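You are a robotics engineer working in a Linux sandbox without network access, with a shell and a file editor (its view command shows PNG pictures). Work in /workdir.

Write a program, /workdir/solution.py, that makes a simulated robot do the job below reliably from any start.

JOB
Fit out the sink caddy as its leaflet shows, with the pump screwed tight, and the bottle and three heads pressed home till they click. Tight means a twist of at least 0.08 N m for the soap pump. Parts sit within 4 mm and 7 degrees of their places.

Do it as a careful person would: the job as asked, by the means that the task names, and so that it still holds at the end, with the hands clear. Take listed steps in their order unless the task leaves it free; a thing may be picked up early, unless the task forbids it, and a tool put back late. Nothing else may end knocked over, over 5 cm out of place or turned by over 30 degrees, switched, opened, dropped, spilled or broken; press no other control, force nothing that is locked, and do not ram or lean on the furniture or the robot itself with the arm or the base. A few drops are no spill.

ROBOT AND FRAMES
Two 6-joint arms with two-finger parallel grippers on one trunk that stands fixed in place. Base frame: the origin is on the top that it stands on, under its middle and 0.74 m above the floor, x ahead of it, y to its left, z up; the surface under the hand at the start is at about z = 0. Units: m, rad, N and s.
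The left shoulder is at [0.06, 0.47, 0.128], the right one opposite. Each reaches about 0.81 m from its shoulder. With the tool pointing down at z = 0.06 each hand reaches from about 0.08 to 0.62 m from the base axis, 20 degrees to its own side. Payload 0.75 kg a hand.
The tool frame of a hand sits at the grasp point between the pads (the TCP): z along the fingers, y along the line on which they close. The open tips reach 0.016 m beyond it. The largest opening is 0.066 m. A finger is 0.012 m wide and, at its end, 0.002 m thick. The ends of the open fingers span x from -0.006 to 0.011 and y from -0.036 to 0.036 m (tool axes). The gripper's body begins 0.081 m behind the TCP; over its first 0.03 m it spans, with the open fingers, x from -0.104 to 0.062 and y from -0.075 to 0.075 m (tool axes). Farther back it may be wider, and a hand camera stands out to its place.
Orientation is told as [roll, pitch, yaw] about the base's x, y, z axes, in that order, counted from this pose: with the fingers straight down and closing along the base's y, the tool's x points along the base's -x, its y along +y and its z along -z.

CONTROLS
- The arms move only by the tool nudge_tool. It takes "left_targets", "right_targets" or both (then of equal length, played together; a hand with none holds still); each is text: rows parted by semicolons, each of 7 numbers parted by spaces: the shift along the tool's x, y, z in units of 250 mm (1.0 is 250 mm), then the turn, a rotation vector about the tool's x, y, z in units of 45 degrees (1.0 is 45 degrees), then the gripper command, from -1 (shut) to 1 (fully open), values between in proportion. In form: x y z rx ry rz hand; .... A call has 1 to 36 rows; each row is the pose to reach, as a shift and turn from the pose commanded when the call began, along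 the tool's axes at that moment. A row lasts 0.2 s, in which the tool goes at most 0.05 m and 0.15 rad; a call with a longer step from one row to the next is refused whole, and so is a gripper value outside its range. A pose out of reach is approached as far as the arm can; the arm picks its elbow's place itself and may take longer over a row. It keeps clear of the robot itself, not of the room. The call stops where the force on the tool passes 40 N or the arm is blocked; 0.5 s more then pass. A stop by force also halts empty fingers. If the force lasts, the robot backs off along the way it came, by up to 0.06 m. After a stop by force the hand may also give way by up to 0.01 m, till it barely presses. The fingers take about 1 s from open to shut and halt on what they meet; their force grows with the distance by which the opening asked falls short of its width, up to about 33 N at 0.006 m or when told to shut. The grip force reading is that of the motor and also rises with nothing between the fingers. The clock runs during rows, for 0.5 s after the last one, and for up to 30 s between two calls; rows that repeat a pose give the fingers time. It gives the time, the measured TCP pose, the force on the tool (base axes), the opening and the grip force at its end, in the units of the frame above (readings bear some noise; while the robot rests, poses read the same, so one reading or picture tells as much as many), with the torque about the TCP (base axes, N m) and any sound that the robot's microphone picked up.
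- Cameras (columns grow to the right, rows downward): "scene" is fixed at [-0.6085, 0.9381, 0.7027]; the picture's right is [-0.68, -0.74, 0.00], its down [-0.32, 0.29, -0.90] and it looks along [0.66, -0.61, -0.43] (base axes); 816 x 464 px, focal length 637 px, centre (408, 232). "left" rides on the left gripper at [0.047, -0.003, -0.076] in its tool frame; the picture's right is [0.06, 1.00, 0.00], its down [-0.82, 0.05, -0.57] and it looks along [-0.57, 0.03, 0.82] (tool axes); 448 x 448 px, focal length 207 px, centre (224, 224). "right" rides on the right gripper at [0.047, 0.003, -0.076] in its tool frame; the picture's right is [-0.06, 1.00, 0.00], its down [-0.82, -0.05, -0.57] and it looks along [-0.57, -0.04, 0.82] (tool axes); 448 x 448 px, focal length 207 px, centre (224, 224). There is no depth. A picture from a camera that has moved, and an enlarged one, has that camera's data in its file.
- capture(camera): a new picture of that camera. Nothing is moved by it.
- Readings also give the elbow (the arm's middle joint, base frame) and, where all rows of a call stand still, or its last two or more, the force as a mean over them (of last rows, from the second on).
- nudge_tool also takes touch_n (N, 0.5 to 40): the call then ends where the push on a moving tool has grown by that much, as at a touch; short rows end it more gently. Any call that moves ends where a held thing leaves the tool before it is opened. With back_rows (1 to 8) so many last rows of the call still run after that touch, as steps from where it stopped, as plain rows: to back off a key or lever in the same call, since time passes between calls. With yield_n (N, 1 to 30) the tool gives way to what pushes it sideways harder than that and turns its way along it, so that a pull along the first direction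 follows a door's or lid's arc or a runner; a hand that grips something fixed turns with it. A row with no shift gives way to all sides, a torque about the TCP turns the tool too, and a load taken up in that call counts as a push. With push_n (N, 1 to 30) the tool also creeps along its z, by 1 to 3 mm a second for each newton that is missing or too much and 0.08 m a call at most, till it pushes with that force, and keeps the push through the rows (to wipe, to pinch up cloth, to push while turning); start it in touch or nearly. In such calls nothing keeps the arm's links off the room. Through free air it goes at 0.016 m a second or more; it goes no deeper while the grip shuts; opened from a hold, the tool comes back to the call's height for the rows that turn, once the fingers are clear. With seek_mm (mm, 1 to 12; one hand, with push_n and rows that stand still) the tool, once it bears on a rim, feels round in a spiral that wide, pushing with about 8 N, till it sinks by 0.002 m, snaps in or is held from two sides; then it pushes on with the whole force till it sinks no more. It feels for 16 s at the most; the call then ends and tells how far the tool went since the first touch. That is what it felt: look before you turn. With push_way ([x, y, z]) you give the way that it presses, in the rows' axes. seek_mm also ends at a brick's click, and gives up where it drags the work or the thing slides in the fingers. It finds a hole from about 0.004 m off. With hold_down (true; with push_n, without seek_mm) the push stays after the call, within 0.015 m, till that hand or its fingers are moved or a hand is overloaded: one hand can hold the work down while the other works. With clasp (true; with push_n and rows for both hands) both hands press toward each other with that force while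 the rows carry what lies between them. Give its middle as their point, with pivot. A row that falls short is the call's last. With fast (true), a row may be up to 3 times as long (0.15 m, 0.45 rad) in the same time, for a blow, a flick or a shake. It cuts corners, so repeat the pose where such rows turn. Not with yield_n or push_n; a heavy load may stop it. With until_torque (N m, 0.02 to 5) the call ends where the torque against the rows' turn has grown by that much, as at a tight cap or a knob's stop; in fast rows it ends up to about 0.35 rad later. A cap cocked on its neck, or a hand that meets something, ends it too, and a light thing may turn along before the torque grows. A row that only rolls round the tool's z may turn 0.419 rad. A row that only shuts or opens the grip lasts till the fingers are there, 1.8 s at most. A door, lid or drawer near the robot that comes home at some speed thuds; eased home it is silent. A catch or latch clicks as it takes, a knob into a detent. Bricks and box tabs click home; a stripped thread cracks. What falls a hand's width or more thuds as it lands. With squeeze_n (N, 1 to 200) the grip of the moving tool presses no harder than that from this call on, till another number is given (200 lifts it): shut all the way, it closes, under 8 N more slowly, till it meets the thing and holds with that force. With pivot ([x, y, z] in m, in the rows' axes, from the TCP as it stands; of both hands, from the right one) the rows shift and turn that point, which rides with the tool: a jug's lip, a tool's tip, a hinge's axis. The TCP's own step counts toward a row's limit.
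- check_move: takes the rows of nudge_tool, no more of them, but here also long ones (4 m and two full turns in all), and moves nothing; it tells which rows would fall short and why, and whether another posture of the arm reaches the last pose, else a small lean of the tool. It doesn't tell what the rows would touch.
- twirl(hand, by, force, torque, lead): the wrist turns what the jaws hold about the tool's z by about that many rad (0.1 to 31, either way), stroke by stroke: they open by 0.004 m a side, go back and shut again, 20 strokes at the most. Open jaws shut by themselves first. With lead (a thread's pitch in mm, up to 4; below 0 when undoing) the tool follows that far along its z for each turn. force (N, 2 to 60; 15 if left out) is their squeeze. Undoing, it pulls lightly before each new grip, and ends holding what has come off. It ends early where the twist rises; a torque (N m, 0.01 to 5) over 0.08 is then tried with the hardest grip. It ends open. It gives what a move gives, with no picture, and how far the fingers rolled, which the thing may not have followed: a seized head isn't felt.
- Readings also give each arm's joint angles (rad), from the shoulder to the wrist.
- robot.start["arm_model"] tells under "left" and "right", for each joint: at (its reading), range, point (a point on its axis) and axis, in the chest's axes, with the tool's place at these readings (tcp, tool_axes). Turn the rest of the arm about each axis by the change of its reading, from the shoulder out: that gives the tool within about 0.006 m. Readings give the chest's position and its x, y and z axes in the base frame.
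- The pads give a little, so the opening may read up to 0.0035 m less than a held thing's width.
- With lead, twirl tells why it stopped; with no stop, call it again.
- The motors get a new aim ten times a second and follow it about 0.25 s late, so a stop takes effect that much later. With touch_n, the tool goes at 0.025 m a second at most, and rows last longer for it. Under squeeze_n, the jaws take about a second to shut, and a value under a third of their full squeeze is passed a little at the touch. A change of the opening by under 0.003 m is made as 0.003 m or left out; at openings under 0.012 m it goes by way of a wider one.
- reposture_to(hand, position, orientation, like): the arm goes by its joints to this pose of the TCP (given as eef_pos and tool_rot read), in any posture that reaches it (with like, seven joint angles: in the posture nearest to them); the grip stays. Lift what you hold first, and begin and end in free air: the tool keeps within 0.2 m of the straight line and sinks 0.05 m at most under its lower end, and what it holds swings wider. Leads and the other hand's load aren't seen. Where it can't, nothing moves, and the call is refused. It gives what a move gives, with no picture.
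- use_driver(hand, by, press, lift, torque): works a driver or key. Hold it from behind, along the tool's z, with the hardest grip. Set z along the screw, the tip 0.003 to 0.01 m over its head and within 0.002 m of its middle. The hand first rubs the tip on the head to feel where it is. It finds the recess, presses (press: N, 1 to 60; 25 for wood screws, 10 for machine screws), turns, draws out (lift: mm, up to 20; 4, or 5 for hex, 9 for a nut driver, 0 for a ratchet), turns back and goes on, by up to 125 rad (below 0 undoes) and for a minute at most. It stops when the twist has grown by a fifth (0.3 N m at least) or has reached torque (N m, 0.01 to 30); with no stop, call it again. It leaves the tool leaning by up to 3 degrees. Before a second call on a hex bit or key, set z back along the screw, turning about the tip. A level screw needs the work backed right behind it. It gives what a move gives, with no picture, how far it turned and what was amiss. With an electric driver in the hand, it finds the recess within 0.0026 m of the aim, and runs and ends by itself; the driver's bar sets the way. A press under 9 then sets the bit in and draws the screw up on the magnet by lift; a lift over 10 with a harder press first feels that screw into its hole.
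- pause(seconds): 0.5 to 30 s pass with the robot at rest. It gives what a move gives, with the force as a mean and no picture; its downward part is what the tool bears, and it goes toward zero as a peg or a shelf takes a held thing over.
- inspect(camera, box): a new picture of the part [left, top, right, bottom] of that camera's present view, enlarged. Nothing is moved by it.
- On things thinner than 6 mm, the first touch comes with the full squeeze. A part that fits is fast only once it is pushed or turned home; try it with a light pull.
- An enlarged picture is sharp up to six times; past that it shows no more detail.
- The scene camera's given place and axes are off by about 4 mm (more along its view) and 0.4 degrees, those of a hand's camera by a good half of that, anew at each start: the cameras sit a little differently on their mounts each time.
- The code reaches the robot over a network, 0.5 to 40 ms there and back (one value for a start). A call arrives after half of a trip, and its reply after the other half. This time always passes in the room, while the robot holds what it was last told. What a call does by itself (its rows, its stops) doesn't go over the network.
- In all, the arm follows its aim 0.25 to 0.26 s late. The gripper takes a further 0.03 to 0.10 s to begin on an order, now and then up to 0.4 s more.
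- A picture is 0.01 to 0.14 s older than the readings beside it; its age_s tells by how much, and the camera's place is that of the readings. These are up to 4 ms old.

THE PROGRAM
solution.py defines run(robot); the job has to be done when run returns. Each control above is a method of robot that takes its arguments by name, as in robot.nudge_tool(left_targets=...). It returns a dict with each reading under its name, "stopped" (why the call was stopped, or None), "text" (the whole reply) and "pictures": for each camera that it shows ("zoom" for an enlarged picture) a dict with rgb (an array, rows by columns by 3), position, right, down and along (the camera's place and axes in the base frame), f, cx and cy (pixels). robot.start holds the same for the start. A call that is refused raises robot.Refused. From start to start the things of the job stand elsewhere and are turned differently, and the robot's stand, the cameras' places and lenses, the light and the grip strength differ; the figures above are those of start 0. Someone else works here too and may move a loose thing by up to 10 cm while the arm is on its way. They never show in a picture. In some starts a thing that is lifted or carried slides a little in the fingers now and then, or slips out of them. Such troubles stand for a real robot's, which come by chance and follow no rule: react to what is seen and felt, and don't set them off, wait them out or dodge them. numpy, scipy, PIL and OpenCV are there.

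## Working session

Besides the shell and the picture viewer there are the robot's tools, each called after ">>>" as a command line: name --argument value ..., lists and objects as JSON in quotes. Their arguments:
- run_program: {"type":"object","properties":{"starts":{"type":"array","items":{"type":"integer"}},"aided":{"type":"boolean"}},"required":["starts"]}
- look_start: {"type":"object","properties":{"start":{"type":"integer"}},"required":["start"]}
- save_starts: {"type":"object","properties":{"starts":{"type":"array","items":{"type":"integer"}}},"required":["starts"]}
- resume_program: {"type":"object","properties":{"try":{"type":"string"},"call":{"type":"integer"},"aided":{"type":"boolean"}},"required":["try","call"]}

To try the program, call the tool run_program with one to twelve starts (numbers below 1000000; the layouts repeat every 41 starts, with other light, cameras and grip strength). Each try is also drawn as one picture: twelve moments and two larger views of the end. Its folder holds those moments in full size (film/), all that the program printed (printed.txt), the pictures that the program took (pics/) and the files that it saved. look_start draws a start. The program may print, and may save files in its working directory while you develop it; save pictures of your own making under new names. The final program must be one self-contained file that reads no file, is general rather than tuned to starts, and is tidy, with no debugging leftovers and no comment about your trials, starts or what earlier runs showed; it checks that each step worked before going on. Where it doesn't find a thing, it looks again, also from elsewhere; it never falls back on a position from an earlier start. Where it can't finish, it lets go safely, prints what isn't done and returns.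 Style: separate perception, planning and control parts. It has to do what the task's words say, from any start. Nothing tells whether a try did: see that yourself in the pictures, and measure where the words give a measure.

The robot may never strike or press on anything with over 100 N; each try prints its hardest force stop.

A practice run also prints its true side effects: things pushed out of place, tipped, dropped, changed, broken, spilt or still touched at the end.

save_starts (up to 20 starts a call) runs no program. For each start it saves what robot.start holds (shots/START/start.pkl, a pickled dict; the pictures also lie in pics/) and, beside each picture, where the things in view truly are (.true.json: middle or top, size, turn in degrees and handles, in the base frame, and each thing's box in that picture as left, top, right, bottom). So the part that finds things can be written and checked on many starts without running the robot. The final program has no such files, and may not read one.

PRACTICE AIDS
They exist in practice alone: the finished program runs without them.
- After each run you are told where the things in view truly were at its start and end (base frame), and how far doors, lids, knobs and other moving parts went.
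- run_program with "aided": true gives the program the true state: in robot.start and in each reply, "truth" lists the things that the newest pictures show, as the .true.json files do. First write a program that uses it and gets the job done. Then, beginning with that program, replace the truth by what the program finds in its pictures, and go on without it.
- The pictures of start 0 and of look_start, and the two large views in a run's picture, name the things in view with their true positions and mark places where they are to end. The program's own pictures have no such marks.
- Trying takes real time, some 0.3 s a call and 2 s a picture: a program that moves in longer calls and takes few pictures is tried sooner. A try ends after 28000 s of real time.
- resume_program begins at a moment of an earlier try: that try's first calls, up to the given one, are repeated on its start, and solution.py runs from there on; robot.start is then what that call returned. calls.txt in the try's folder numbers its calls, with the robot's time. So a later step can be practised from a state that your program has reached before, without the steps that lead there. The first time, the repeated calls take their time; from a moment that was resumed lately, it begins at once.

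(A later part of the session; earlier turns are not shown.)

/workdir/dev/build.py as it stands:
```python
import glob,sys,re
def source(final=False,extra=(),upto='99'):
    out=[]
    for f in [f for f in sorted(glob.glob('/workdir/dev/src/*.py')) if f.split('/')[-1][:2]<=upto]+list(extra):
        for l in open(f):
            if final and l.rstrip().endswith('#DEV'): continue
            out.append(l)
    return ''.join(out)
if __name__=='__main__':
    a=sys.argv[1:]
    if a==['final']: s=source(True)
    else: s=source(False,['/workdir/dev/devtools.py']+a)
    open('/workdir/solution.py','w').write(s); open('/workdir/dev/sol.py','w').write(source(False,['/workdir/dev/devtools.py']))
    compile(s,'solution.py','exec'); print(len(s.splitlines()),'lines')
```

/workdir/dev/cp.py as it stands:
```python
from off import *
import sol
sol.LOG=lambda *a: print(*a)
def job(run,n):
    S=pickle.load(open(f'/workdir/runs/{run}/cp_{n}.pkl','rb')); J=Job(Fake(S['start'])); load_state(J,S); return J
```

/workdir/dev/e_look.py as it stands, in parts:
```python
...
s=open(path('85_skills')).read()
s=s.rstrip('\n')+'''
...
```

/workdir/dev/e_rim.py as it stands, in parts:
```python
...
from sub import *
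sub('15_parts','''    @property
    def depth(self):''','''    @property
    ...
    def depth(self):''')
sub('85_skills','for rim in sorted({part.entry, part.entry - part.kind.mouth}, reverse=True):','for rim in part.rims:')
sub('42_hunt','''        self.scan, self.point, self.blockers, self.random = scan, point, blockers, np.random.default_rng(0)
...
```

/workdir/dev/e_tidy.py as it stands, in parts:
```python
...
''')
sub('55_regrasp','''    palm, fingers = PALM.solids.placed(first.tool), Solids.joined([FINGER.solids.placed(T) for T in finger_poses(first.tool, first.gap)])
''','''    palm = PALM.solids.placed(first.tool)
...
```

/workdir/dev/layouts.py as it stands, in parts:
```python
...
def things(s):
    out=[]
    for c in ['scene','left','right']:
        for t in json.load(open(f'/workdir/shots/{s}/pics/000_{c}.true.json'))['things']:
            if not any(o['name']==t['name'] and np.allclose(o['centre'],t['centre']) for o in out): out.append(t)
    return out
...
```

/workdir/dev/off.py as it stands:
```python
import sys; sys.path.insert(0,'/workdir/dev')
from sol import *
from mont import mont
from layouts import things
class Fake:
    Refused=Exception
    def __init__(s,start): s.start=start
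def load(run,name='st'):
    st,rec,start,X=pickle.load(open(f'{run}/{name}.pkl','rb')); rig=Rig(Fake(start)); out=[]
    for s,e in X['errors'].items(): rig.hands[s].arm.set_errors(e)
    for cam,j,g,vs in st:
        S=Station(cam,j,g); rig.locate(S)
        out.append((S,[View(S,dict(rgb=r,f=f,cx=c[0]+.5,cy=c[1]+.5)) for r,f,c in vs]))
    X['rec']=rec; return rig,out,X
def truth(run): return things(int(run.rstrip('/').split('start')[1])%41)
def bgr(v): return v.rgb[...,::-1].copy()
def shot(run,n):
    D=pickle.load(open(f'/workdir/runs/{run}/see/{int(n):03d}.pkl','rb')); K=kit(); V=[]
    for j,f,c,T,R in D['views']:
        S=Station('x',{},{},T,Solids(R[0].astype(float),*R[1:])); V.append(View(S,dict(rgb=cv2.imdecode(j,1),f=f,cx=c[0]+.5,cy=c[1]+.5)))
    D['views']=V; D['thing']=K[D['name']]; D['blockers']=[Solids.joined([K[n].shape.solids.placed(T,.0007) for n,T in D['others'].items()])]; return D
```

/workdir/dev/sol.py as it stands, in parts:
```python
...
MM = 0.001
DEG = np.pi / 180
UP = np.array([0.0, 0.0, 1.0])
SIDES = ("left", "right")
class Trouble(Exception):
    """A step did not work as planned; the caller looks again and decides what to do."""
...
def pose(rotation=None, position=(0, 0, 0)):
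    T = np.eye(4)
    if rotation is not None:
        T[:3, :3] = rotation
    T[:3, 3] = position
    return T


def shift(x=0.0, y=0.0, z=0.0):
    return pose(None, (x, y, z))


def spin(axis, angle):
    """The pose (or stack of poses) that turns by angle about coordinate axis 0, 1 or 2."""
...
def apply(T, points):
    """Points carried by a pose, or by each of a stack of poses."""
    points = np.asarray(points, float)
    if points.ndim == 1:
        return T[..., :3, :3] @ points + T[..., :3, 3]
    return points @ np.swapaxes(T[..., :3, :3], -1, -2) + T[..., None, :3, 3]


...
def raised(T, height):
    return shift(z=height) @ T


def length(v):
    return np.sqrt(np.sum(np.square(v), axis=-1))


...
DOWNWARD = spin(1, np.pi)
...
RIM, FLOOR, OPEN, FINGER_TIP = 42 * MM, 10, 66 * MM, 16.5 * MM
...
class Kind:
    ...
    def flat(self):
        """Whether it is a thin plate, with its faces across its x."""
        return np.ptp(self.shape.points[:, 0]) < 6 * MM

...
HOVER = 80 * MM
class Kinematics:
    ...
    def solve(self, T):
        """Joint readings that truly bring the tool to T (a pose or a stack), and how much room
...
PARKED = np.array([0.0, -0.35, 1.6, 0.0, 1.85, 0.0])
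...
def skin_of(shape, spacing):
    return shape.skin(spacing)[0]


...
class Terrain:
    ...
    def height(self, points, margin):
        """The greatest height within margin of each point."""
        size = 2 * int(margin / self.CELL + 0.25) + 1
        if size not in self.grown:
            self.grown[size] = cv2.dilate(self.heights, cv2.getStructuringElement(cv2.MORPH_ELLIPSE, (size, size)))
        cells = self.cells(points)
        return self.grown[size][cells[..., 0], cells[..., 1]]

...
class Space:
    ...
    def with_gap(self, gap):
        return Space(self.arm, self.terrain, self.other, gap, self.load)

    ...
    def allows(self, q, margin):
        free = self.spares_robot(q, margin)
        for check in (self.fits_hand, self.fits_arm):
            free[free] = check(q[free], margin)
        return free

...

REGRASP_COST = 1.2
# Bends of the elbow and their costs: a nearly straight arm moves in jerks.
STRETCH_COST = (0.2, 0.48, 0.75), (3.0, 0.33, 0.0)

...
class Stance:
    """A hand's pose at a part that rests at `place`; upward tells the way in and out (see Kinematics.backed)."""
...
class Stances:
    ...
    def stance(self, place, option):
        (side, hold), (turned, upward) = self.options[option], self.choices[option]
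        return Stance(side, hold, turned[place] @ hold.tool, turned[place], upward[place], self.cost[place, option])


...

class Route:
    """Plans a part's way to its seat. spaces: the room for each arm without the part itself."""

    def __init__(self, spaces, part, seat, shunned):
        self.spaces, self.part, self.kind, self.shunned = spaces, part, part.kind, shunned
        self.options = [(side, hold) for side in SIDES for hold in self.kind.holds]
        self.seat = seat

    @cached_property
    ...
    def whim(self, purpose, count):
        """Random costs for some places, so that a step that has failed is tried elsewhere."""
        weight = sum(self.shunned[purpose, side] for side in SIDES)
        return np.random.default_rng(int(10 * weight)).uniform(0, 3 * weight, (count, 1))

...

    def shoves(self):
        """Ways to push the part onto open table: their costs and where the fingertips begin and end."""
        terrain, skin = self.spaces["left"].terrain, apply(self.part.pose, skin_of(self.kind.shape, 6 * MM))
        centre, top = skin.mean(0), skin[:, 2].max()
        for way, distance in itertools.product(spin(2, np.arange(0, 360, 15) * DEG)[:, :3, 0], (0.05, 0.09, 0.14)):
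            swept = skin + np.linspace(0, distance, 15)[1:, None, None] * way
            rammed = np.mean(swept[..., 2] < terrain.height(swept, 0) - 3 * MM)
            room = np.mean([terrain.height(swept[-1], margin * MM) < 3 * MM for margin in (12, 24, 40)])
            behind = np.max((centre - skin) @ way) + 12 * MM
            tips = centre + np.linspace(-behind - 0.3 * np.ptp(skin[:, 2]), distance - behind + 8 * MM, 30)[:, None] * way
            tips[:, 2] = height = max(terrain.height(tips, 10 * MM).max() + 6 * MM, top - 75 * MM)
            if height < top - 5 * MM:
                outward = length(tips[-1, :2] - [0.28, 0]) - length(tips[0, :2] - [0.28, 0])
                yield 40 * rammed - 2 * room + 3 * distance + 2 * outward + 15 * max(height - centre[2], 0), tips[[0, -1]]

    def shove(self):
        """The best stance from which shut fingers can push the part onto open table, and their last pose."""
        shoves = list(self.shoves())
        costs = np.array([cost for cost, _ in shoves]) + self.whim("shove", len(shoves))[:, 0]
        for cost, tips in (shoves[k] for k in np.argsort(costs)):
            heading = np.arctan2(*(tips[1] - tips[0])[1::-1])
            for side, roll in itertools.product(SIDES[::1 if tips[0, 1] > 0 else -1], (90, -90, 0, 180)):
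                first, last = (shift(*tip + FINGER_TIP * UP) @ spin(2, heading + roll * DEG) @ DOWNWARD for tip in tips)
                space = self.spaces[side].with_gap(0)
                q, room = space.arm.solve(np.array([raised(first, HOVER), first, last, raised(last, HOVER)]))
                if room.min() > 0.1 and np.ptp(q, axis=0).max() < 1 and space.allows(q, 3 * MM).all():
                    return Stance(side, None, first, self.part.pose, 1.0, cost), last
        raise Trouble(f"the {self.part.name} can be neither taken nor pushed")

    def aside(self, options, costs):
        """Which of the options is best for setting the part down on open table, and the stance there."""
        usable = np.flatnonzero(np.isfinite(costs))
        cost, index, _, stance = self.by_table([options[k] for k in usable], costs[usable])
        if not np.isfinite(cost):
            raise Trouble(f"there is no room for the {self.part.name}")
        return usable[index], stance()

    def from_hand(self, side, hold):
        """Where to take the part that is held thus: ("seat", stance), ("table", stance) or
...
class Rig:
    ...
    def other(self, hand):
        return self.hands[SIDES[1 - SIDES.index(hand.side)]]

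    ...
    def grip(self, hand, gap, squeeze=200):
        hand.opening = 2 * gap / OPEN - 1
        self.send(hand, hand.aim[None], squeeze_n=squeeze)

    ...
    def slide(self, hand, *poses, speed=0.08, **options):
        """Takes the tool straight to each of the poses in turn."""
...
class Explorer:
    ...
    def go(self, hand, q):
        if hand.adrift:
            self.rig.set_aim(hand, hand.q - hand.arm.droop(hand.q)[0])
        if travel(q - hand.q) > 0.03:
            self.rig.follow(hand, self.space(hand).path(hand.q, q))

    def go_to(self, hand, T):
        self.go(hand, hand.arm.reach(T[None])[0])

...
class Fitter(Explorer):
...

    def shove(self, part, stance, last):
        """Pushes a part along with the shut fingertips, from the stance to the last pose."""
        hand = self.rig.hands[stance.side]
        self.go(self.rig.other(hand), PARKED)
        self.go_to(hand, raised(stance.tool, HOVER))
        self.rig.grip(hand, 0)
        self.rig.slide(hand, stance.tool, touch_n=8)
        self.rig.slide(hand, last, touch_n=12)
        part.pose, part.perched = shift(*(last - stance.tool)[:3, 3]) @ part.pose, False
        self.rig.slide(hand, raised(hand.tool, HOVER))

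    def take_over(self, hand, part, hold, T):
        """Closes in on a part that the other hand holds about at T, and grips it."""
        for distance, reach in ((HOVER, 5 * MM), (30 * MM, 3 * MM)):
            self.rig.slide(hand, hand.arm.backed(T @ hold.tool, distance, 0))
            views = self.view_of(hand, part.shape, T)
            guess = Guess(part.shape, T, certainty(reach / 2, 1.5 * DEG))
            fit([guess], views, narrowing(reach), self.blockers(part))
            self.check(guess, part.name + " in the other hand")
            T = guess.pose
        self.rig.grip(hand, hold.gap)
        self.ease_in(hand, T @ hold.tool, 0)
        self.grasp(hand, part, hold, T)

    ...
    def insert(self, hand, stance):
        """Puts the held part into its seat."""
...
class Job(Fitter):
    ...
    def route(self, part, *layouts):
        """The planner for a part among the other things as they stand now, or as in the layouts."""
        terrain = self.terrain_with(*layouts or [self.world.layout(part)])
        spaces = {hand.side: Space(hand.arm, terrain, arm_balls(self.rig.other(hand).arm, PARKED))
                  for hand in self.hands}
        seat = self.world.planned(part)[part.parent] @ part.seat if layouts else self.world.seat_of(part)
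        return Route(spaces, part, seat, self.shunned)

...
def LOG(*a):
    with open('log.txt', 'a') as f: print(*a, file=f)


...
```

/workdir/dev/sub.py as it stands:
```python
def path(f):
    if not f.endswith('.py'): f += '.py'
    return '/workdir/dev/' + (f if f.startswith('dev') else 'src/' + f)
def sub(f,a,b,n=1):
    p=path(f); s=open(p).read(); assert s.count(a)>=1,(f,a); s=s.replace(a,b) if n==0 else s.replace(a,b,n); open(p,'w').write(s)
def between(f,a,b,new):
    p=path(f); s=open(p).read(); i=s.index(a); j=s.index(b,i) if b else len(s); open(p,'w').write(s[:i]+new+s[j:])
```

```bash
cd /workdir; cat dev/src/70_control.py; sed -n 100,125p dev/src/50_space.py
```

```text
# ======================================================================================
# Control: the two arms, their grippers and the cameras
# ======================================================================================

DEADBAND = np.array([0.8, 0.8, 1, 2, 2, 4]) * 1e-3
STIFFNESS = np.array([50, 285, 265, 25, 55, 15])
RESISTANCE = 10.0


@dataclass
class Load:
    """A part in a hand: the hold by which it was taken, its pose in the tool frame, the opening at
    which it was taken, the sideways correction of the aim while it is pushed and whether it has
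    been heard to click in this grip."""
    part: Thing
    hold: Hold
    pose: np.ndarray
    gap: float
    trim: np.ndarray = 0.0
    clicked: bool = False

    @cached_property
    def shape(self):
        """The part's shape in the grip, where foam is as narrow as the fingers stand."""
        shape, across = self.part.shape, np.abs(self.hold.tool[:3, 1])
        return shape.scaled(1 - across * (1 - self.gap / self.hold.width)) if self.part.kind.soft else shape

    def update(self, pose):
        """Notes how the part sits in the fingers; if it has swung far, it is now in another hold."""
        self.pose = pose
        if length(vector_of((pose @ self.hold.tool)[:3, :3])) > 10 * DEG:
            LOG("   swung", vector_of((pose @ self.hold.tool)[:3, :3]) / DEG)  #DEV
            self.hold = Hold(inverse(pose), self.hold.width)


class Hand:
    """One arm with its gripper: its last readings and what it was last told (aim, as joint
    angles). adrift means that the robot has changed that command by itself."""

    def __init__(self, side, start):
        self.side, self.arm = side, Kinematics(side, start)
        self.opening = 1.0
        self.load = None
        self.aim = None
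        self.adrift = False
        self.read(start)

    def read(self, reply):
        self.q = self.arm.joints(reply, self.side)
        self.gap = reply[self.side + "_finger_gap"]
        self.torque = np.array(reply[self.side + "_wrist_torque"])
        self.force = np.array(reply.get(self.side + "_mean force", reply[self.side + "_wrist_force"]))

    @property
    def tool(self):
        return self.arm.tool(self.q)

    def holds(self):
        """Whether the fingers still stand about as they did when they took their load."""
        return self.load is not None and self.gap > 0.6 * self.load.gap


class Rig:
    """The robot's controls in terms of joint paths, true poses and views. clicks counts the
    latches that were heard to take, and pops those that were heard to let go."""

    def __init__(self, robot):
        self.robot = robot
        self.hands = {side: Hand(side, robot.start) for side in SIDES}
        self.pictures = {name: (p["f"], np.array([p["cx"], p["cy"]]), np.array(p["rgb"].shape[1::-1]))
                         for name, p in robot.start["pictures"].items()}
        self.table_colours = {side: table_colour(robot.start["pictures"][side]["rgb"]) for side in SIDES}
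        self.clicks = self.pops = 0

    def other(self, hand):
        return self.hands[SIDES[1 - SIDES.index(hand.side)]]

    def call(self, control, **arguments):
        try:
            reply = getattr(self.robot, control)(**arguments)
        except self.robot.Refused as refusal:
            raise Trouble(f"{control} was refused: {refusal}") from None
        if "left_eef_pos" in reply:
            for hand in self.hands.values():
                hand.read(reply)
        heard = str(reply.get("heard"))
        self.clicks += heard.count("snap") + heard.count("click")
        self.pops += heard.count("pop")
        return reply

    def doubt_aims(self):
        """After a stop the robot may have changed the command of either arm."""
        for hand in self.hands.values():
            hand.adrift = True

    def set_aim(self, hand, q):
        """Makes the arm's command known exactly by stating it anew."""
        T = hand.arm.told_tool(q)
        R = (T @ DOWNWARD)[:3, :3]
        angles = [np.arctan2(R[2, 1], R[2, 2]), -np.arcsin(R[2, 0]), heading_of(R)]
        self.call("reposture_to", hand=hand.side, position=T[:3, 3].tolist(),
                  orientation=[float(a) for a in angles], like=np.insert(q, 2, 0).tolist())
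        hand.aim, hand.adrift = q, False

    def rows(self, hand, aims):
        """The rows for as many of the aims (joint angles) as one call can take."""
        steps = inverse(hand.arm.told_tool(hand.aim)) @ hand.arm.told_tool(aims[:36])
        turns = np.array([vector_of(T[:3, :3]) for T in steps])
        count = 1 + np.argmax(np.r_[length(turns[:-1]) > 2.4, True])
        return [" ".join(f"{value:.6f}" for value in (*(T[:3, 3] / 0.25), *(turn / (45 * DEG)), hand.opening))
                for T, turn in zip(steps[:count], turns)]

    def send(self, hand, aims, **options):
        """Plays one row for each of the aims; returns the last reply."""
        while len(aims):
            rows = self.rows(hand, aims)
            reply = self.call("nudge_tool", **{hand.side + "_targets": "; ".join(rows)}, **options)
            if reply["stopped"] or any("out of reach" in key for key in reply):
                hand.aim, hand.adrift = hand.q, True
                raise Trouble(reply["stopped"] or "the arm fell short of a pose")
            hand.aim, aims = aims[len(rows) - 1], aims[len(rows):]
        MOVE(hand, reply)  #DEV
        return reply

    def check_reach(self, hand, T):
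        q = hand.arm.reach(T[None], hand.q, 1.2)[0]
        rows = self.rows(hand, np.linspace(hand.aim, q - hand.arm.droop(q)[0], 8)[1:])
        if "fall short" in self.call("check_move", **{hand.side + "_targets": "; ".join(rows)})["text"]:
            raise OutOfReach("the arm cannot go all the way to the part")

    def grip(self, hand, gap, squeeze=200):
        hand.opening = 2 * gap / OPEN - 1
        self.send(hand, hand.aim[None], squeeze_n=squeeze)

    def pinch(self, hand, soft):
        """Shuts the fingers: hard, or lightly and with time for foam to give."""
        for _ in range(6 if soft else 1):
            gap = hand.gap
            self.grip(hand, 0, 8 if soft else 200)
            if abs(gap - hand.gap) < 0.5 * MM:
                break

    def slide(self, hand, *poses, speed=0.08, **options):
        """Takes the tool straight to each of the poses in turn."""
        way = []
        for start, end in zip((hand.tool, *poses), poses):
            twist = twist_between(start, end)
            shares = np.linspace(0, 1, int(length(twist[:3]) / (4 * MM) + length(twist[3:]) / 0.03) + 2)
            way += [nudged(start, share * twist) for share in shares]
        self.follow(hand, hand.arm.reach(np.array(way), hand.q), speed, **options)

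    def ease(self, hand, T, rounds=1, tolerance=0.6 * MM):
        """Corrects the command by the joints' misses, allowing for their friction, till the
        tool is at T or something resists. Returns the tool's miss."""
        q = hand.arm.reach(T[None], hand.q)[0]
        sag, lag = hand.arm.droop(q)
        for _ in range(rounds):
            away, miss = hand.tool[:3, 3] - T[:3, 3], q - hand.q
            distance = length(away)
            if distance < tolerance and np.abs(miss).max() < 0.012 or hand.force @ unit(away) > RESISTANCE:
                break
            leaning = np.clip((hand.aim - hand.q + sag) / lag, -1, 1)
            change = (np.abs(miss) > DEADBAND) * (miss + 0.8 * lag * (np.sign(miss) - leaning))
            count = int(distance / (6 * MM) + np.abs(miss).max() / 0.05) + 3
            self.send(hand, np.linspace(hand.aim, hand.aim + change, count)[1:])
        return hand.tool[:3, 3] - T[:3, 3]

    def bear(self, hand, T, point, forces, roll=0.0):
        """Aims the tool at T and, one row each, bears on the point with the forces (N), while
        the wrist rolls on by so much."""
        q = hand.arm.reach(T[None], hand.q)[0]
        sag, lag = hand.arm.droop(q)
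        J = hand.arm.jacobian(q, point)
        sinking = np.clip(np.linalg.solve(J, [0, 0, -1, 0, 0, 0]), -1, 1)
        aims = q - sag + 0.6 * lag * sinking + forces @ J[:3] / STIFFNESS
        aims[:, 5] += np.linspace(0, roll, len(aims))
        ramp = np.linspace(hand.aim, aims[0], int(np.abs(aims[0] - hand.aim).max() / 0.03) + 1, endpoint=False)[1:]
        self.send(hand, np.vstack([ramp, aims]))

    def follow(self, hand, path, speed=0.22, rest=1, **options):
        """Goes along a dense path of joint angles, easing in and out."""
        sag, lag = hand.arm.droop(path)
        ahead = np.zeros_like(path)
        for k in range(1, len(path)):
            ahead[k] = np.clip(ahead[k - 1] + (path[k] - path[k - 1]) / 0.01, -1, 1)
        aims = densely([hand.aim, *(path - sag + 0.8 * lag * ahead)[1:]], 0.05)
        tools = hand.arm.told_tool(aims)
        turns = length(np.diff(tools[:, :3, :3], axis=0).reshape(-1, 9)) / np.sqrt(2)
        rows = np.r_[0, np.cumsum(np.maximum.reduce([
            length(np.diff(tools[:, :3, 3], axis=0)) / (0.2 * speed), turns / min(0.135, 1.2 * speed),
            np.abs(np.diff(aims, axis=0)).max(1) / 0.2]) + 1e-9)]
        count = int(rows[-1]) + 3
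        pace = np.minimum(np.minimum(np.arange(count), np.arange(count)[::-1]) * 0.4 + 0.3, 1.0)
        while pace.sum() < rows[-1]:
            pace = np.insert(pace, count // 2, 1.0)
        at = np.r_[np.cumsum(pace) / pace.sum(), np.ones(rest)] * rows[-1]
        return self.send(hand, np.stack([np.interp(at, rows, column) for column in aims.T], -1), **options)

    def station(self, camera):
        station = Station(camera, {s: h.q for s, h in self.hands.items()}, {s: h.gap for s, h in self.hands.items()})
        self.locate(station)
        return station

    def locate(self, station):
        """Works out from the present calibration where the station's camera and the robot were."""
        arms = {side: hand.arm for side, hand in self.hands.items()}
        side = station.camera
        if side == "scene": return setattr(station, "pose", camera_pose(self.robot.start["pictures"]["scene"]))  #DEV
        station.pose = arms[side].tool(station.joints[side]) @ arms[side].mount
        station.table = self.table_colours[side]
        station.robot = Solids.joined([POLE.solids] + [
            arm_solids(arms[side], station.joints[side], station.gaps[side]) for side in SIDES])

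    def picture(self, station, box=None):
        if box is None:
            return View(station, self.call("capture", camera=station.camera)["pictures"][station.camera])
        return View(station, self.call("inspect", camera=station.camera, box=[int(b) for b in box])["pictures"]["zoom"])

    def close_up(self, station, points):
        """An enlarged picture that holds the points, as far as the camera sees them."""
        focal, centre, size = self.pictures[station.camera]
        local = apply(inverse(station.pose), points)
        pixels = np.clip(centre + focal * local[:, :2] / np.maximum(local[:, 2:], 0.01), 0, size)
        low, high = pixels.min(0), pixels.max(0)
        span = size * np.clip(np.max((high - low + 10) / size), 1 / 6, 1)
        corner = np.clip((low + high - span) / 2, 0, size - span)
        return self.picture(station, np.r_[corner, corner + span])
        free = ball_gaps((centres[:, :4], radii[:4]), (centres[:, 8:], radii[8:])).min((1, 2)) > 0.01
        from_foot = np.min(length(centres[:, 8:] - apply(self.arm.base, -0.12 * UP)) - radii[8:], 1)
        free &= from_foot > min(16 * margin, 0.14)
        if self.other is not None:
            free &= ball_gaps((centres, radii), self.other).min((1, 2)) > 0.02
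        return free

    def fits_arm(self, q, margin):
        upper, fore = self.arm.links(q)[:2]
        return self.terrain.clears(fore, skin_of(FOREARM, 30 * MM), max(margin, 14 * MM)) \
            & self.terrain.clears(upper, UPPER_ARM.points[4:], 6 * MM)

    def fits_hand(self, q, margin):
        spacing, tool = 6 * MM if margin < 6 * MM else 14 * MM, self.arm.tool(q)
        free = self.terrain.clears(tool, hand_points(self.gap, spacing), margin)
        free[free] = self.terrain.clears(tool[free], skin_of(PALM, 14 * MM), max(margin, 6 * MM))
        if self.load:
            free[free] = self.terrain.clears(tool[free], apply(self.load[1], skin_of(self.load[0], spacing)), margin)
        return free

    def allows(self, q, margin):
        free = self.spares_robot(q, margin)
        for check in (self.fits_hand, self.fits_arm):
            free[free] = check(q[free], margin)
        return free
```

```bash
cd /workdir; grep -n "FINGER_TIP" dev/src/*.py; cat > /tmp/e4.py <<'EOF'
import sys
sys.path.insert(0,'dev')
from sub import *
between('55_regrasp','    def shoves(self):','    def aside(self','''    def shoves(self):
        """Ways to move the part onto open table: their costs and where the fingertips begin and end.
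        They push it from behind or, if it lies flat, draw it along by its upper face."""
        terrain, skin = self.spaces["left"].terrain, apply(self.part.pose, skin_of(self.kind.shape, 6 * MM))
        centre, top = skin.mean(0), skin[:, 2].max()
        for way, distance in itertools.product(spin(2, np.arange(0, 360, 15) * DEG)[:, :3, 0], (0.05, 0.09, 0.14)):
            swept = skin + np.linspace(0, distance, 15)[1:, None, None] * way
            rammed = np.mean(swept[..., 2] < terrain.height(swept, 0) - 3 * MM)
            room = np.mean([terrain.height(swept[-1], margin * MM) < 3 * MM for margin in (12, 24, 40, 70)])
            cost = 40 * rammed - 2 * room + 3 * distance
            cost += 2 * (length((centre + distance * way)[:2] - MIDDLE) - length(centre[:2] - MIDDLE))
            if self.part.lies_flat:
                yield cost, centre * [1, 1, 0] + top * UP + np.outer([16 * MM, 16 * MM + distance], way)
                continue
            behind = np.max((centre - skin) @ way) + 12 * MM
            tips = centre + np.linspace(-behind - 0.3 * np.ptp(skin[:, 2]), distance - behind + 8 * MM, 30)[:, None] * way
            tips[:, 2] = height = max(terrain.height(tips, 10 * MM).max() + 6 * MM, top - 75 * MM)
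            if height < top - 5 * MM:
                yield cost + 15 * max(height - centre[2], 0), tips[[0, -1]]

    def shove(self):
        """The best stance from which shut fingers can move the part onto open table, and their last pose."""
        shoves, pokes = list(self.shoves()), poking_poses(self.part.lies_flat)
        costs = np.array([cost for cost, _ in shoves]) + self.whim("shove", len(shoves))[:, 0]
        for cost, (first, last) in (shoves[k] for k in np.argsort(costs)):
            tips = [first + HOVER * UP, *np.linspace(first, last, 4), last + HOVER * UP]
            tools = np.array([shift(*tip) @ spin(2, np.arctan2(*(last - first)[1::-1])) @ pokes for tip in tips])
            for side in SIDES[::1 if first[1] > 0 else -1]:
                space = self.spaces[side].with_gap(0)
                q, room = space.arm.solve(tools)
                good = (room.min(0) > 0.1) & (np.ptp(q, axis=0).max(1) < 1)
                for postures in q:
                    good[good] = space.allows(postures[good], 2.5 * MM)
                if good.any():
                    return Stance(side, None, tools[1, good.argmax()], self.part.pose, 1.0, cost), tools[-2, good.argmax()]
        raise Trouble(f"the {self.part.name} can be neither taken nor pushed")

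''')
sub('55_regrasp','''class Route:''','''def poking_poses(ahead):
    """Tool poses, the most upright first, whose fingertips stand on the origin to move along x.
    The hand leans backward or sideways, or, if allowed, ahead."""
    leans = [(0, 0)] + list(itertools.product((22, 40), range(0, 360, 45) if ahead else range(90, 271, 45)))
    turns = [spin(2, toward * DEG) @ spin(1, lean * DEG) @ spin(2, (roll - toward) * DEG) @ DOWNWARD
             for lean, toward in leans for roll in (90, -90, 0, 180)]
    return np.array([raised(T, 6 * MM * abs(T[2, 0])) @ shift(z=-FINGER_TIP) for T in turns])


class Route:''')
sub('55_regrasp','''REGRASP_COST = 1.2
''','''REGRASP_COST = 1.2
MIDDLE = np.array([0.28, 0])
''')
sub('15_parts','''    @property
    def rims(self):''','''    @property
    def lies_flat(self):
        return self.kind.flat and abs(self.pose[2, 0]) > 0.9

    @property
    def rims(self):''')
between('85_skills','    def shove(self, part, stance, last):','    def take_over(','''    def shove(self, part, stance, last):
        """Moves a part along with the shut fingertips, from the stance to the last pose. They bear on
        one that lies flat."""
        hand, pressing = self.rig.hands[stance.side], -7 * MM * part.lies_flat
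        self.go(self.rig.other(hand), PARKED)
        self.go_to(hand, raised(stance.tool, HOVER))
        self.rig.grip(hand, 0)
        self.rig.slide(hand, stance.tool, touch_n=8)
        LOG("   shove", (hand.tool - stance.tool)[:3, 3] * 1e3, hand.force)  #DEV
        self.rig.slide(hand, raised(stance.tool, pressing), raised(last, pressing), touch_n=12)
        LOG("   shoved", (hand.tool - last)[:3, 3] * 1e3, hand.force)  #DEV
        part.pose, part.perched = shift(*(last - stance.tool)[:3, 3]) @ part.pose, False
        self.rig.slide(hand, raised(hand.tool, HOVER))

''')
EOF
python3 /tmp/e4.py; python3 dev/build.py; cat > /tmp/t.py <<'EOF'
import sys,time; sys.path.insert(0,'/workdir/dev')
from cp import *
np.set_printoptions(precision=3,suppress=True,linewidth=200)
J=job('088_start286',188); p=J.world.things['first divider']; print(p.pose)
t=time.time(); s,last=J.route(p).shove(); print(time.time()-t, s.side,s.cost,s.tool,last[:3,3])
EOF
python3 /tmp/t.py; echo runs/088_start286/cp_188.pkl > dev/resume.txt
```

```text
dev/src/10_shapes.py:7:RIM, FLOOR, OPEN, FINGER_TIP = 42 * MM, 10, 66 * MM, 16.5 * MM
dev/src/55_regrasp.py:158:                first, last = (shift(*tip + FINGER_TIP * UP) @ spin(2, heading + roll * DEG) @ DOWNWARD for tip in tips)
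3348 lines
[[-0.    -0.54  -0.842  0.524]
 [-0.    -0.842  0.54   0.062]
 [-1.     0.     0.     0.002]
 [ 0.     0.     0.     1.   ]]
0.2285599708557129 left 1.81750870690361 [[ 0.921  0.214  0.324  0.492]
 [ 0.285 -0.94  -0.187  0.095]
 [ 0.265  0.265 -0.927  0.021]
 [ 0.     0.     0.     1.   ]] [0.468 0.182 0.021]
```

>>> resume_program --try "088_start286" --call 188 --aided true

```text
start 286: the program ran to its end; ended at 758 s after 456 calls; force stops 0; side effects: none; picture: runs/089_start286/film.png
truly, at the start (base frame, m): sink caddy middle [0.303, -0.062, 0.021], turned 90.0 degrees; caddy divider middle [0.5, 0.339, 0.032], turned -76.0 degrees; caddy divider middle [0.511, 0.295, 0.032], turned -76.0 degrees; washing-up pad middle [0.355, 0.219, 0.013], turned -144.0 degrees; washing-up pad middle [0.269, 0.405, 0.013], turned -131.0 degrees; washing-up pad middle [0.493, 0.459, 0.013], turned -14.0 degrees; dish brush handle middle [0.423, -0.182, 0.054], turned -127.0 degrees; cup brush handle middle [0.338, -0.319, 0.064], turned -106.0 degrees; dish soap bottle middle [0.158, 0.0, 0.027], turned -1.0 degrees; soap pump middle [0.145, 0.2, 0.017], turned -41.0 degrees; pump head middle [0.198, -0.164, 0.011], turned 43.0 degrees; dish brush head middle [0.279, -0.407, 0.022], turned 89.0 degrees; cup brush head middle [0.117, -0.279, 0.02], turned -24.0 degrees; caddy leaflet middle [0.556, -0.131, 0.133], turned -89.0 degrees; packing block middle [0.511, 0.295, 0.034], turned -76.0 degrees
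truly, at the end (base frame, m): sink caddy middle [0.303, -0.062, 0.021], turned 90.0 degrees; caddy divider middle [0.5, 0.339, 0.032], turned -76.0 degrees; caddy divider middle [0.509, 0.086, 0.005], turned -89.0 degrees; washing-up pad middle [0.355, 0.219, 0.013], turned -144.0 degrees; washing-up pad middle [0.269, 0.405, 0.013], turned -131.0 degrees; washing-up pad middle [0.493, 0.459, 0.013], turned -14.0 degrees; dish brush handle middle [0.423, -0.182, 0.054], turned -127.0 degrees; cup brush handle middle [0.338, -0.319, 0.064], turned -106.0 degrees; dish soap bottle middle [0.158, 0.0, 0.027], turned -1.0 degrees; soap pump middle [0.145, 0.2, 0.017], turned -41.0 degrees; pump head middle [0.198, -0.164, 0.011], turned 43.0 degrees; dish brush head middle [0.279, -0.407, 0.022], turned 89.0 degrees; cup brush head middle [0.117, -0.279, 0.02], turned -24.0 degrees; packing block middle [0.511, 0.295, 0.034], turned -76.0 degrees
Trying again: there is no free way for the arm.
Trying again: there is no free way for the arm.
Trying again: there is no free way for the arm.
Trying again: there is no free way for the arm.
Trying again: there is no free way for the arm.
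Trying again: there is no free way for the arm.
Trying again: there is no free way for the arm.
Trying again: there is no free way for the arm.
Giving up: the first divider could not be fitted.
Not done: first divider, second divider, bottle, pump, pump head, dish handle, cup handle, dish head, cup head, blue pad, yellow pad, red pad.
```

```bash
cd /workdir; cut -c1-220 runs/089_start286/log.txt | grep -v "candidate\|confirm" | head -20; sed -n 125,175p dev/src/50_space.py
```

```text
CHECKPOINT first divider 188 t 251.7 cpu 0
   shove left lean 22 up 1.0 cost 1.82 [491.62  95.14  20.67]
TROUBLE 188 there is no free way for the arm 
CHECKPOINT first divider 252 t 321.7 cpu 11
   shove left lean 22 up 1.0 cost 1.84 [491.72  94.76  20.68]
TROUBLE 252 there is no free way for the arm 
CHECKPOINT first divider 316 t 396.7 cpu 21
   shove left lean 40 up 1.0 cost 1.89 [495.04  94.94  20.28]
TROUBLE 316 there is no free way for the arm 
CHECKPOINT first divider 380 t 463.4 cpu 31
   shove left lean 40 up 1.0 cost 2.48 [489.    91.28  20.28]
TROUBLE 380 there is no free way for the arm 
CHECKPOINT first divider 442 t 529.3 cpu 40
   shove left lean 22 up 1.0 cost 2.05 [497.13  96.23  20.67]
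TROUBLE 442 there is no free way for the arm 
CHECKPOINT first divider 508 t 604.6 cpu 50
   shove left lean 40 up 1.0 cost 2.54 [488.29  90.31  20.29]
TROUBLE 508 there is no free way for the arm 
CHECKPOINT first divider 569 t 664.6 cpu 59
   shove left lean 22 up 1.0 cost 2.51 [491.92  94.94  20.68]

    def escape(self, start):
        """A short way from a cramped posture to a free one, on which nothing gets worse."""
        for shoulder, elbow in ((-1, 0), (-0.5, -0.5), (0, -1), (0.4, -1), (1, -1.6)):
            way = start + 0.02 * np.arange(20)[:, None] * [0, shoulder, elbow, 0, 0, 0]
            free = np.array([check(way, 4 * MM) for check in (self.spares_robot, self.fits_hand, self.fits_arm)])
            end = np.argmax(free.all(0))
            if free[:, end].all() and free[free[:, 0], :end].all() and (free[2, 0] or shoulder >= 0):
                return way[:end + 1]
        raise Trouble("the arm is hemmed in")

    def passable(self, waypoints, margin):
        """Whether the way is free; the margin may be narrower close to its two ends."""
        q = densely(waypoints, 0.025)
        tips = self.arm.tool(q)[:, :3, 3]
        near = np.minimum(*(np.maximum(length(tips - tips[i]), 0.3 * length(q - q[i])) for i in (0, -1))) < 0.04
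        return all(self.allows(some, keep).all() for some, keep in (
            (q[~near][::5], margin), (q[~near], margin), (q[near], min(margin, 4 * MM))))

    def exits(self, q):
        """Postures to go by on leaving or reaching q: lifted by the shoulder, or straight up."""
        tools = np.array([raised(self.arm.tool(q), height) for height in (0.04, 0.09)])
        above, room = self.arm.solve(self.arm.within_reach(tools, tools[:, :3, 3], 0.3))
        above = above[(room > 0) & (travel(above - q) < 1)]
        return [*(lifted(q, by) for by in (0.0, 0.08, 0.18, 0.32, 0.5)), *above]

    def path(self, start, goal):
        """Waypoints from start to goal: straight if possible, else lifted, else by a detour."""
        *escape, start = self.escape(start)
        firsts, lasts = self.exits(start), self.exits(goal)
        ways = [[start, first, last, goal] for first in firsts for last in lasts]
        chance = np.random.default_rng(0)
        for _ in range(150):
            middle = start + (goal - start) * chance.uniform(0, 1, 6)
            middle[1:3] += (PARKED[1:3] - middle[1:3]) * chance.uniform(0.2, 1.1)
            ways.append([start, chance.choice(firsts[1:]), middle, chance.choice(lasts[1:]), goal])
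        ways.sort(key=lambda way: travel(np.diff(way, axis=0)).sum())
        for margin, way in itertools.product((16 * MM, 9 * MM, 5 * MM), ways):
            if self.passable(way, margin):
                return densely([*escape, *way], 0.02)
        raise Trouble("there is no free way for the arm")


def lifted(q, by):
    return q - by * np.array([0, 1, 0, 0, 0, 0])


def travel(change):
    return length(change * JOINT_COST)
```

```bash
cd /workdir; cat > /tmp/e5.py <<'EOF'
import sys
sys.path.insert(0,'dev')
from sub import *
sub('85_skills','''        self.go_to(hand, raised(stance.tool, HOVER))
        self.rig.grip(hand, 0)
''','''        self.rig.grip(hand, 0)
        self.go_to(hand, raised(stance.tool, HOVER))
''')
sub('55_regrasp','q, room = space.arm.solve(tools)\n                good = (room.min','q, room = space.arm.solve(raised(tools, 4 * MM))\n                good = (room.min')
sub('55_regrasp','space.allows(postures[good], 2.5 * MM)','space.allows(postures[good], 5.5 * MM)')
EOF
python3 /tmp/e5.py; python3 dev/build.py; python3 /tmp/t.py
```

```text
3348 lines
[[-0.    -0.54  -0.842  0.524]
 [-0.    -0.842  0.54   0.062]
 [-1.     0.     0.     0.002]
 [ 0.     0.     0.     1.   ]]
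0.22359895706176758 left 1.81750870690361 [[ 0.921  0.214  0.324  0.492]
 [ 0.285 -0.94  -0.187  0.095]
 [ 0.265  0.265 -0.927  0.021]
 [ 0.     0.     0.     1.   ]] [0.468 0.182 0.021]
```

>>> resume_program --try "088_start286" --call 188 --aided true

```text
start 286: the program ran to its end; ended at 1871 s after 1154 calls; force stops 0; side effects: none; picture: runs/090_start286/film.png
truly, at the start (base frame, m): sink caddy middle [0.303, -0.062, 0.021], turned 90.0 degrees; caddy divider middle [0.5, 0.339, 0.032], turned -76.0 degrees; caddy divider middle [0.511, 0.295, 0.032], turned -76.0 degrees; washing-up pad middle [0.355, 0.219, 0.013], turned -144.0 degrees; washing-up pad middle [0.269, 0.405, 0.013], turned -131.0 degrees; washing-up pad middle [0.493, 0.459, 0.013], turned -14.0 degrees; dish brush handle middle [0.423, -0.182, 0.054], turned -127.0 degrees; cup brush handle middle [0.338, -0.319, 0.064], turned -106.0 degrees; dish soap bottle middle [0.158, 0.0, 0.027], turned -1.0 degrees; soap pump middle [0.145, 0.2, 0.017], turned -41.0 degrees; pump head middle [0.198, -0.164, 0.011], turned 43.0 degrees; dish brush head middle [0.279, -0.407, 0.022], turned 89.0 degrees; cup brush head middle [0.117, -0.279, 0.02], turned -24.0 degrees; caddy leaflet middle [0.556, -0.131, 0.133], turned -89.0 degrees; packing block middle [0.511, 0.295, 0.034], turned -76.0 degrees
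truly, at the end (base frame, m): sink caddy middle [0.302, -0.062, 0.021], turned 89.0 degrees; caddy divider middle [0.302, -0.067, 0.038], turned -91.0 degrees; caddy divider middle [0.301, -0.102, 0.038], turned -91.0 degrees; washing-up pad middle [0.301, -0.117, 0.053], turned 90.0 degrees; washing-up pad middle [0.304, -0.082, 0.053], turned -91.0 degrees; washing-up pad middle [0.302, -0.048, 0.053], turned 86.0 degrees; dish brush handle middle [0.304, 0.0, 0.064], turned -124.0 degrees; cup brush handle middle [0.304, 0.055, 0.074], turned -67.0 degrees; dish soap bottle middle [0.301, -0.175, 0.058], turned 180.0 degrees; soap pump middle [0.301, -0.175, 0.083], turned 157.0 degrees; pump head middle [0.301, -0.162, 0.133], turned 90.0 degrees; dish brush head middle [0.304, 0.0, 0.127], turned 43.0 degrees; cup brush head middle [0.303, 0.055, 0.156], turned 71.0 degrees; packing block middle [0.51, 0.296, 0.034], turned -76.0 degrees
Trying again: no way was found to bring the first divider to its place.
Trying again: stopped in row 8 (right hand): the held thing left the tool; the commanded pose is now the measured one.
All parts are fitted.
snap pop snap pop snap snap snap snap
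```

```bash
cd /workdir; : > dev/resume.txt; cut -c1-200 runs/090_start286/log.txt | grep -v "candidate\|confirm" | head -50; python3 dev/ev.py 088 | cut -c1-200; cat dev/x7.py
```

```text
CHECKPOINT first divider 188 t 251.7 cpu 0
   shove left lean 22 up 1.0 cost 1.82 [491.62  95.14  20.67]
   shove [ 1.52 -0.7   1.9 ] [0.7 0.3 0.6]
   shoved [ 0.94 -4.91 -1.76] [ 2.5 -2.3  2.9]
TROUBLE 194 no way was found to bring the first divider to its place 
   seek first divider [486.61 159.66   1.9 ]
CHECKPOINT first divider 259 t 343.9 cpu 8
   route first divider hand 6.27
   pick left lean 0 up 0.0 cost 0.78 [486.61 159.66  19.9 ]
  [1] first divider sup 1.00 seen 248 moved [ 1.1 -0.2 -0. ] mm [0. 0. 0.] deg
   call 262 check_move None {'every row is in reach': ''}
  [2] first divider sup 1.00 seen 242 moved [-0.8  0.4 -0. ] mm [0. 0. 0.] deg
   eased in [ 0.73 -0.09  0.34] [ 2.  -1.3 -0.3]
   touch [ 1.08 -0.17 -2.68] [0.07 0.2  0.43]
   touch [ 1.   -0.18 -2.97] [-0.93  0.62  0.6 ]
   grasp gap 0.0547
  [3] first divider in the hand sup 0.99 seen 210 moved [ 0.4 -0.3 -0.5] mm [ 0.  -0.  -0.1] deg
CHECKPOINT picked 275 t 370.0 cpu 15
   route first divider hand 5.5
   hand left lean 45 up 0.0 cost 1.42 [211.83  -5.22 240.67]
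  [4] first divider in the hand sup 1.00 seen 208 moved [ 0.1 -0.3 -0.2] mm [ 0.  -0.3  0.2] deg
  [5] first divider in the other hand sup 0.98 seen 204 moved [-1.1  0.9  0.3] mm [-0.2  0.2 -0.4] deg
  [6] first divider in the other hand sup 1.00 seen 156 moved [ 0.3 -0.   0.5] mm [ 0.2 -0.2  0.2] deg
   eased in [ 0.38  0.23 -0.17] [-0.2  0.8 -0.8]
   grasp gap 0.0029
  [7] first divider in the hand sup 0.98 seen 114 moved [-0.3 -1.2  1.1] mm [-0.  1.  1.] deg
   route first divider seat 0.49
   seat right lean 42 up 0.0 cost 0.49 [ 274.8  -105.09   65.29]
  [8] first divider in the hand sup 0.98 seen 118 moved [-0.8 -0.   1.5] mm [-0.   1.5  0.1] deg
  [9] caddy sup 0.99 seen 2011 moved [ 0.4 -0.4  0. ] mm [ 0.   0.  -0.1] deg
  [10] caddy sup 0.99 seen 3169 moved [-0.2 -0.1  0.2] mm [0.1 0.1 0.1] deg
  [11] first divider sup 0.97 seen 626 moved [-0.2 -0.   0.1] mm [-0.1 -0.   0.1] deg
   at 4.0 [-0.01  1.17 35.54] [1.3 2.5 0. ]
   at 0.0 [-1.7   0.79 32.21] [-1.3  0.2  6.9]
   at -3.0 [-1.59  1.02 32.21] [-3.5 -3.1  8.6]
   bear 2.5 [-1.36  0.78 32.23] [-1.4 -0.5  7.4] 0.0029
   at 4.0 [-1.01  0.83 36.37] [ 0.1 -0.3  0.4]
   at 0.0 [-0.39 -0.69 32.37] [-0.4  0.1  1.7]
   at -3.0 [-0.25 -0.07 28.52] [0.2 0.7 0.5]
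   bear 2.0 [-0.34 -0.13 25.25] [ 1.8 -0.2  1.2] 0.0029
   bear 2.0 [-0.39 -0.14 17.51] [1.  0.1 1.1] 0.0029
   bear 2.0 [-0.44 -0.06 14.61] [2.2 0.6 1. ] 0.0029
   bear 2.0 [-0.5  -0.4  12.07] [0.8 0.8 2.1] 0.0029
   bear 2.0 [-0.71 -0.07  9.37] [1.2 0.5 1.6] 0.0029
   bear 2.0 [-0.38 -0.14  6.85] [ 1.  -0.1  1.2] 0.0029
   bear 2.0 [-0.43 -0.24  3.69] [2.  2.8 2.4] 0.0029
   bear 2.0 [-0.28  0.1   0.95] [1.9 0.8 0.1] 0.0029
   bear 2.0 [-0.52  0.32  0.29] [-0.9 -0.7  5.9] 0.0029
   bear 0.5 [-0.52  0.35  0.31] [-0.32 -1.58  2.42] 0.0029
  [12] snap down
== 088_start27 END 1320 1750.2 cpu 123
   Trying again: the pump was not found. | Trying again: stopped in row 9 (right hand): the held thing left the tool; the commanded pose is now the measured one. | Trying again: the cup head is not wh
   worst 1.6 mm 3 deg; []
== 088_start31 END 995 1447.6 cpu 93
   All parts are fitted. | snap pop snap snap snap snap
   worst 2.2 mm 1 deg; []
== 088_start253 END 1192 1673.7 cpu 109
   Trying again: the pump is not where it was expected. | All parts are fitted. | snap pop snap pop snap snap snap snap
   worst 3.0 mm 1 deg; [('washing-up pad', array([ 3. , -0.3,  0. ]), 0.0, 0)]
== 088_start277 END 993 1456.2 cpu 93
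   All parts are fitted. | snap pop snap snap snap snap
   worst 2.7 mm 2 deg; []
== 088_start286 END 580 674.4 cpu 83
   Trying again: stopped in row 9 (left hand): the held thing left the tool; the commanded pose is now the measured one. | Trying again: the first divider can be neither taken nor pushed. | Trying aga
   worst 543.8 mm 118 deg; [('caddy divider', array([ 187.5, -206. ,  -33. ]), 1.0, 87), ('caddy divider', array([ 405.5, -197. ,   -6. ]), 14.0, 0), ('washing-up pad', array([338., -52., -40.]), -54.
== 088_start300 END 1073 1569.1 cpu 100
   All parts are fitted. | snap pop snap snap snap snap
   worst 3.0 mm 1 deg; []
== 088_start301 END 1104 1640.3 cpu 107
   All parts are fitted. | snap pop snap snap snap snap
   worst 1.5 mm 5 deg; [('washing-up pad', array([-0.6,  0.2,  0. ]), -5.0, 0)]
== 088_start302 END 1130 1649.7 cpu 102
   All parts are fitted. | snap pop snap pop snap snap snap snap
   worst 2.5 mm 1 deg; []
== 088_start303 END 1079 1544.8 cpu 104
   All parts are fitted. | snap pop snap snap snap snap
   worst 2.1 mm 1 deg; []
== 088_start1031 END 1072 1509.8 cpu 101
   All parts are fitted. | snap pop snap snap snap snap
   worst 2.0 mm 1 deg; []
== 088_start1032 END 1140 1627.1 cpu 108
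   Trying again: the pump is not where it was expected. | All parts are fitted. | snap pop snap pop snap snap snap snap
   worst 1.6 mm 2 deg; []
== 088_start1052 END 1537 2067.8 cpu 136
   Trying again: the pump in the hand is not where it was expected. | Trying again: the pump is not where it was expected. | Trying again: the fingers met something on their way in. | Trying again: th
   worst 2.8 mm 1 deg; []


# ---- dev: drop each part once while it is carried ----
class Dropper(Job):
    def __init__(s, robot):
        super().__init__(robot); s.dropped = set(); s.rng = np.random.default_rng(int(os.getcwd().split('start')[-1]) + int(os.getcwd().split('/')[-1][:3])); s.armed = False
        send = s.rig.send

        def sending(hand, aims, **options):
            if s.armed and hand.load and len(aims) > 8:
                s.armed = False; send(hand, aims[:s.rng.integers(5, min(len(aims), 14))]); LOG('DROP', hand.load.part.name, hand.tool[:3, 3] * 1e3)
                s.rig.grip(hand, min(hand.gap + 8 * MM, OPEN)); s.rig.grip(hand, 0)
                raise Trouble('dropped on purpose')
            return send(hand, aims, **options)
        s.rig.send = sending

    def pick(s, part, stance):
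        super().pick(part, stance)
        if part not in s.dropped:
            s.dropped.add(part); s.armed = s.rng.random() < (1 if 'head' in part.name or 'first' in part.name else 0.45)

    def finish(s, part):
        try:
            if part.parent.fitted or part.parent is s.world.caddy: super().finish(part)
        except Trouble as t:
            print('FAILED', t); LOG('FAILED', t); s.rig.robot.capture(camera='scene'); pickle.dump(s.rig.robot.truths, open('truths.pkl', 'wb')); s.retreat(); s.empty_hands()
            s.world.parts.remove(part)
            for q in [q for q in s.world.parts if q.parent is part or q.parent.parent is part]: s.world.parts.remove(q)


Job = Dropper
```

```bash
cd /workdir; for s in 253 1032 1052 27; do echo == $s; grep -v "candidate\|confirm\|seek" runs/088_start$s/log.txt | grep -B5 "TROUBLE" | cut -c1-170; done
```

```text
== 253
   route pump table 2.57
   table right lean 0 up 0.0 cost 0.0 [ 159.5  -296.81   26.  ]
  [39] pump in the hand sup 0.95 seen 306 moved [-0. -0.  0.] mm [ 0.1 -0.   0. ] deg
   set down [-1.  -2.5  9. ]
  [40] pump sup 0.42 seen 344 moved [-5.5 -4.3 -0. ] mm [0.  0.  0.5] deg
TROUBLE 287 the pump is not where it was expected 
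== 1032
   route pump table 2.57
   table right lean 0 up 0.0 cost 0.0 [ 159.5  -296.81   26.  ]
  [39] pump in the hand sup 0.94 seen 334 moved [ 0. -0. -0.] mm [0.3 0.  0.1] deg
   set down [-3.7 -1.6 15.6]
  [40] pump sup 0.52 seen 348 moved [3.6 1.2 0. ] mm [ 0.   0.  -0.5] deg
TROUBLE 284 the pump is not where it was expected 
== 1052
   call 384 check_move None {'every row is in reach': ''}
  [46] pump sup 0.98 seen 292 moved [-0.4 -0.2  0. ] mm [-0.   0.   0.2] deg
   eased in [ 1.27 -1.21 -0.28] [ 1.6 -2.5 -1.8]
   grasp gap 0.0139
  [47] pump in the hand sup 0.47 seen 232 moved [ 1.  -0.8 -0.3] mm [ 9.3 -4.5 -3.3] deg
TROUBLE 396 the pump in the hand is not where it was expected 
--
   table left lean 0 up 0.0 cost 0.6 [154.5  141.23  23.  ]
  [48] pump in the hand sup 0.56 seen 242 moved [-1.8  1.8 -1.1] mm [-4.9 -0.6 -4.3] deg
   swung [ 1.42 20.52  4.64]
   set down [ 2.   2.6 15. ]
  [49] pump sup 0.24 seen 346 moved [ 3.3 -5.4  0. ] mm [0.  0.  2.8] deg
TROUBLE 538 the pump is not where it was expected 
--
   pick left lean 48 up 0.0 cost 0.4 [238.32 319.9   19.12]
  [151] yellow pad sup 0.76 seen 198 moved [3.7 6.3 0. ] mm [ 0.  -0.  -0.8] deg
   call 1120 check_move None {'every row is in reach': ''}
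  [152] yellow pad sup 0.71 seen 150 moved [-0.   0.9  0. ] mm [-0.  -0.   0.6] deg
   eased in [-0.35 -4.67  1.89] [-1.7 -7.3 12.4]
TROUBLE 1127 the fingers met something on their way in 
--
   set down [-3.   4.   7.6]
  [173] red pad sup 0.80 seen 284 moved [-0.3 -2.1  0. ] mm [ 0.   0.  -2.8] deg
   route red pad seat 0.09
   pick right lean 7 up 0.0 cost 0.08 [168.59  67.3   77.93]
  [174] red pad sup 0.37 seen 150 moved [-1.   1.7  0. ] mm [ 0.  -0.   1.7] deg
TROUBLE 1330 the red pad is not where it was expected 
== 27
  [43] caddy sup 0.94 seen 2855 moved [-0.   0.2  0.1] mm [ 0.1 -0.   0. ] deg
  [44] bottle sup 0.97 seen 1339 moved [-0.   0.4  0.2] mm [ 0.  0. -0.] deg
   misfit [0.39 0.16 0.17]
CHECKPOINT released 381 t 534.4 cpu 50
CHECKPOINT pump 381 t 534.4 cpu 50
TROUBLE 381 the pump was not found 
--
  [113] cup head in the hand sup 0.90 seen 210 moved [-0.   0.8  0.7] mm [-0.1  0.1 -0.3] deg
CHECKPOINT picked 791 t 1097.7 cpu 90
   route cup head seat 0.45
   seat right lean 42 up 0.0 cost 0.45 [ 377.59 -220.09  165.63]
   call 792 nudge_tool stopped in row 9 (right hand): the held thing left the tool; the commanded pose is now the measured one {'stopped in row 9 (right hand)': 'the held
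TROUBLE 792 stopped in row 9 (right hand): the held thing left the tool; the commanded pose is now the measured one 
CHECKPOINT cup head 851 t 1162.0 cpu 93
   route cup head seat 1.37
   pick right lean 36 up 0.0 cost 0.31 [ 259.29 -475.83   22.42]
  [114] cup head sup 0.05 seen 370 moved [-3.4 -6.7  0. ] mm [ 0.   0.  -4.7] deg
TROUBLE 853 the cup head is not where it was expected 
```

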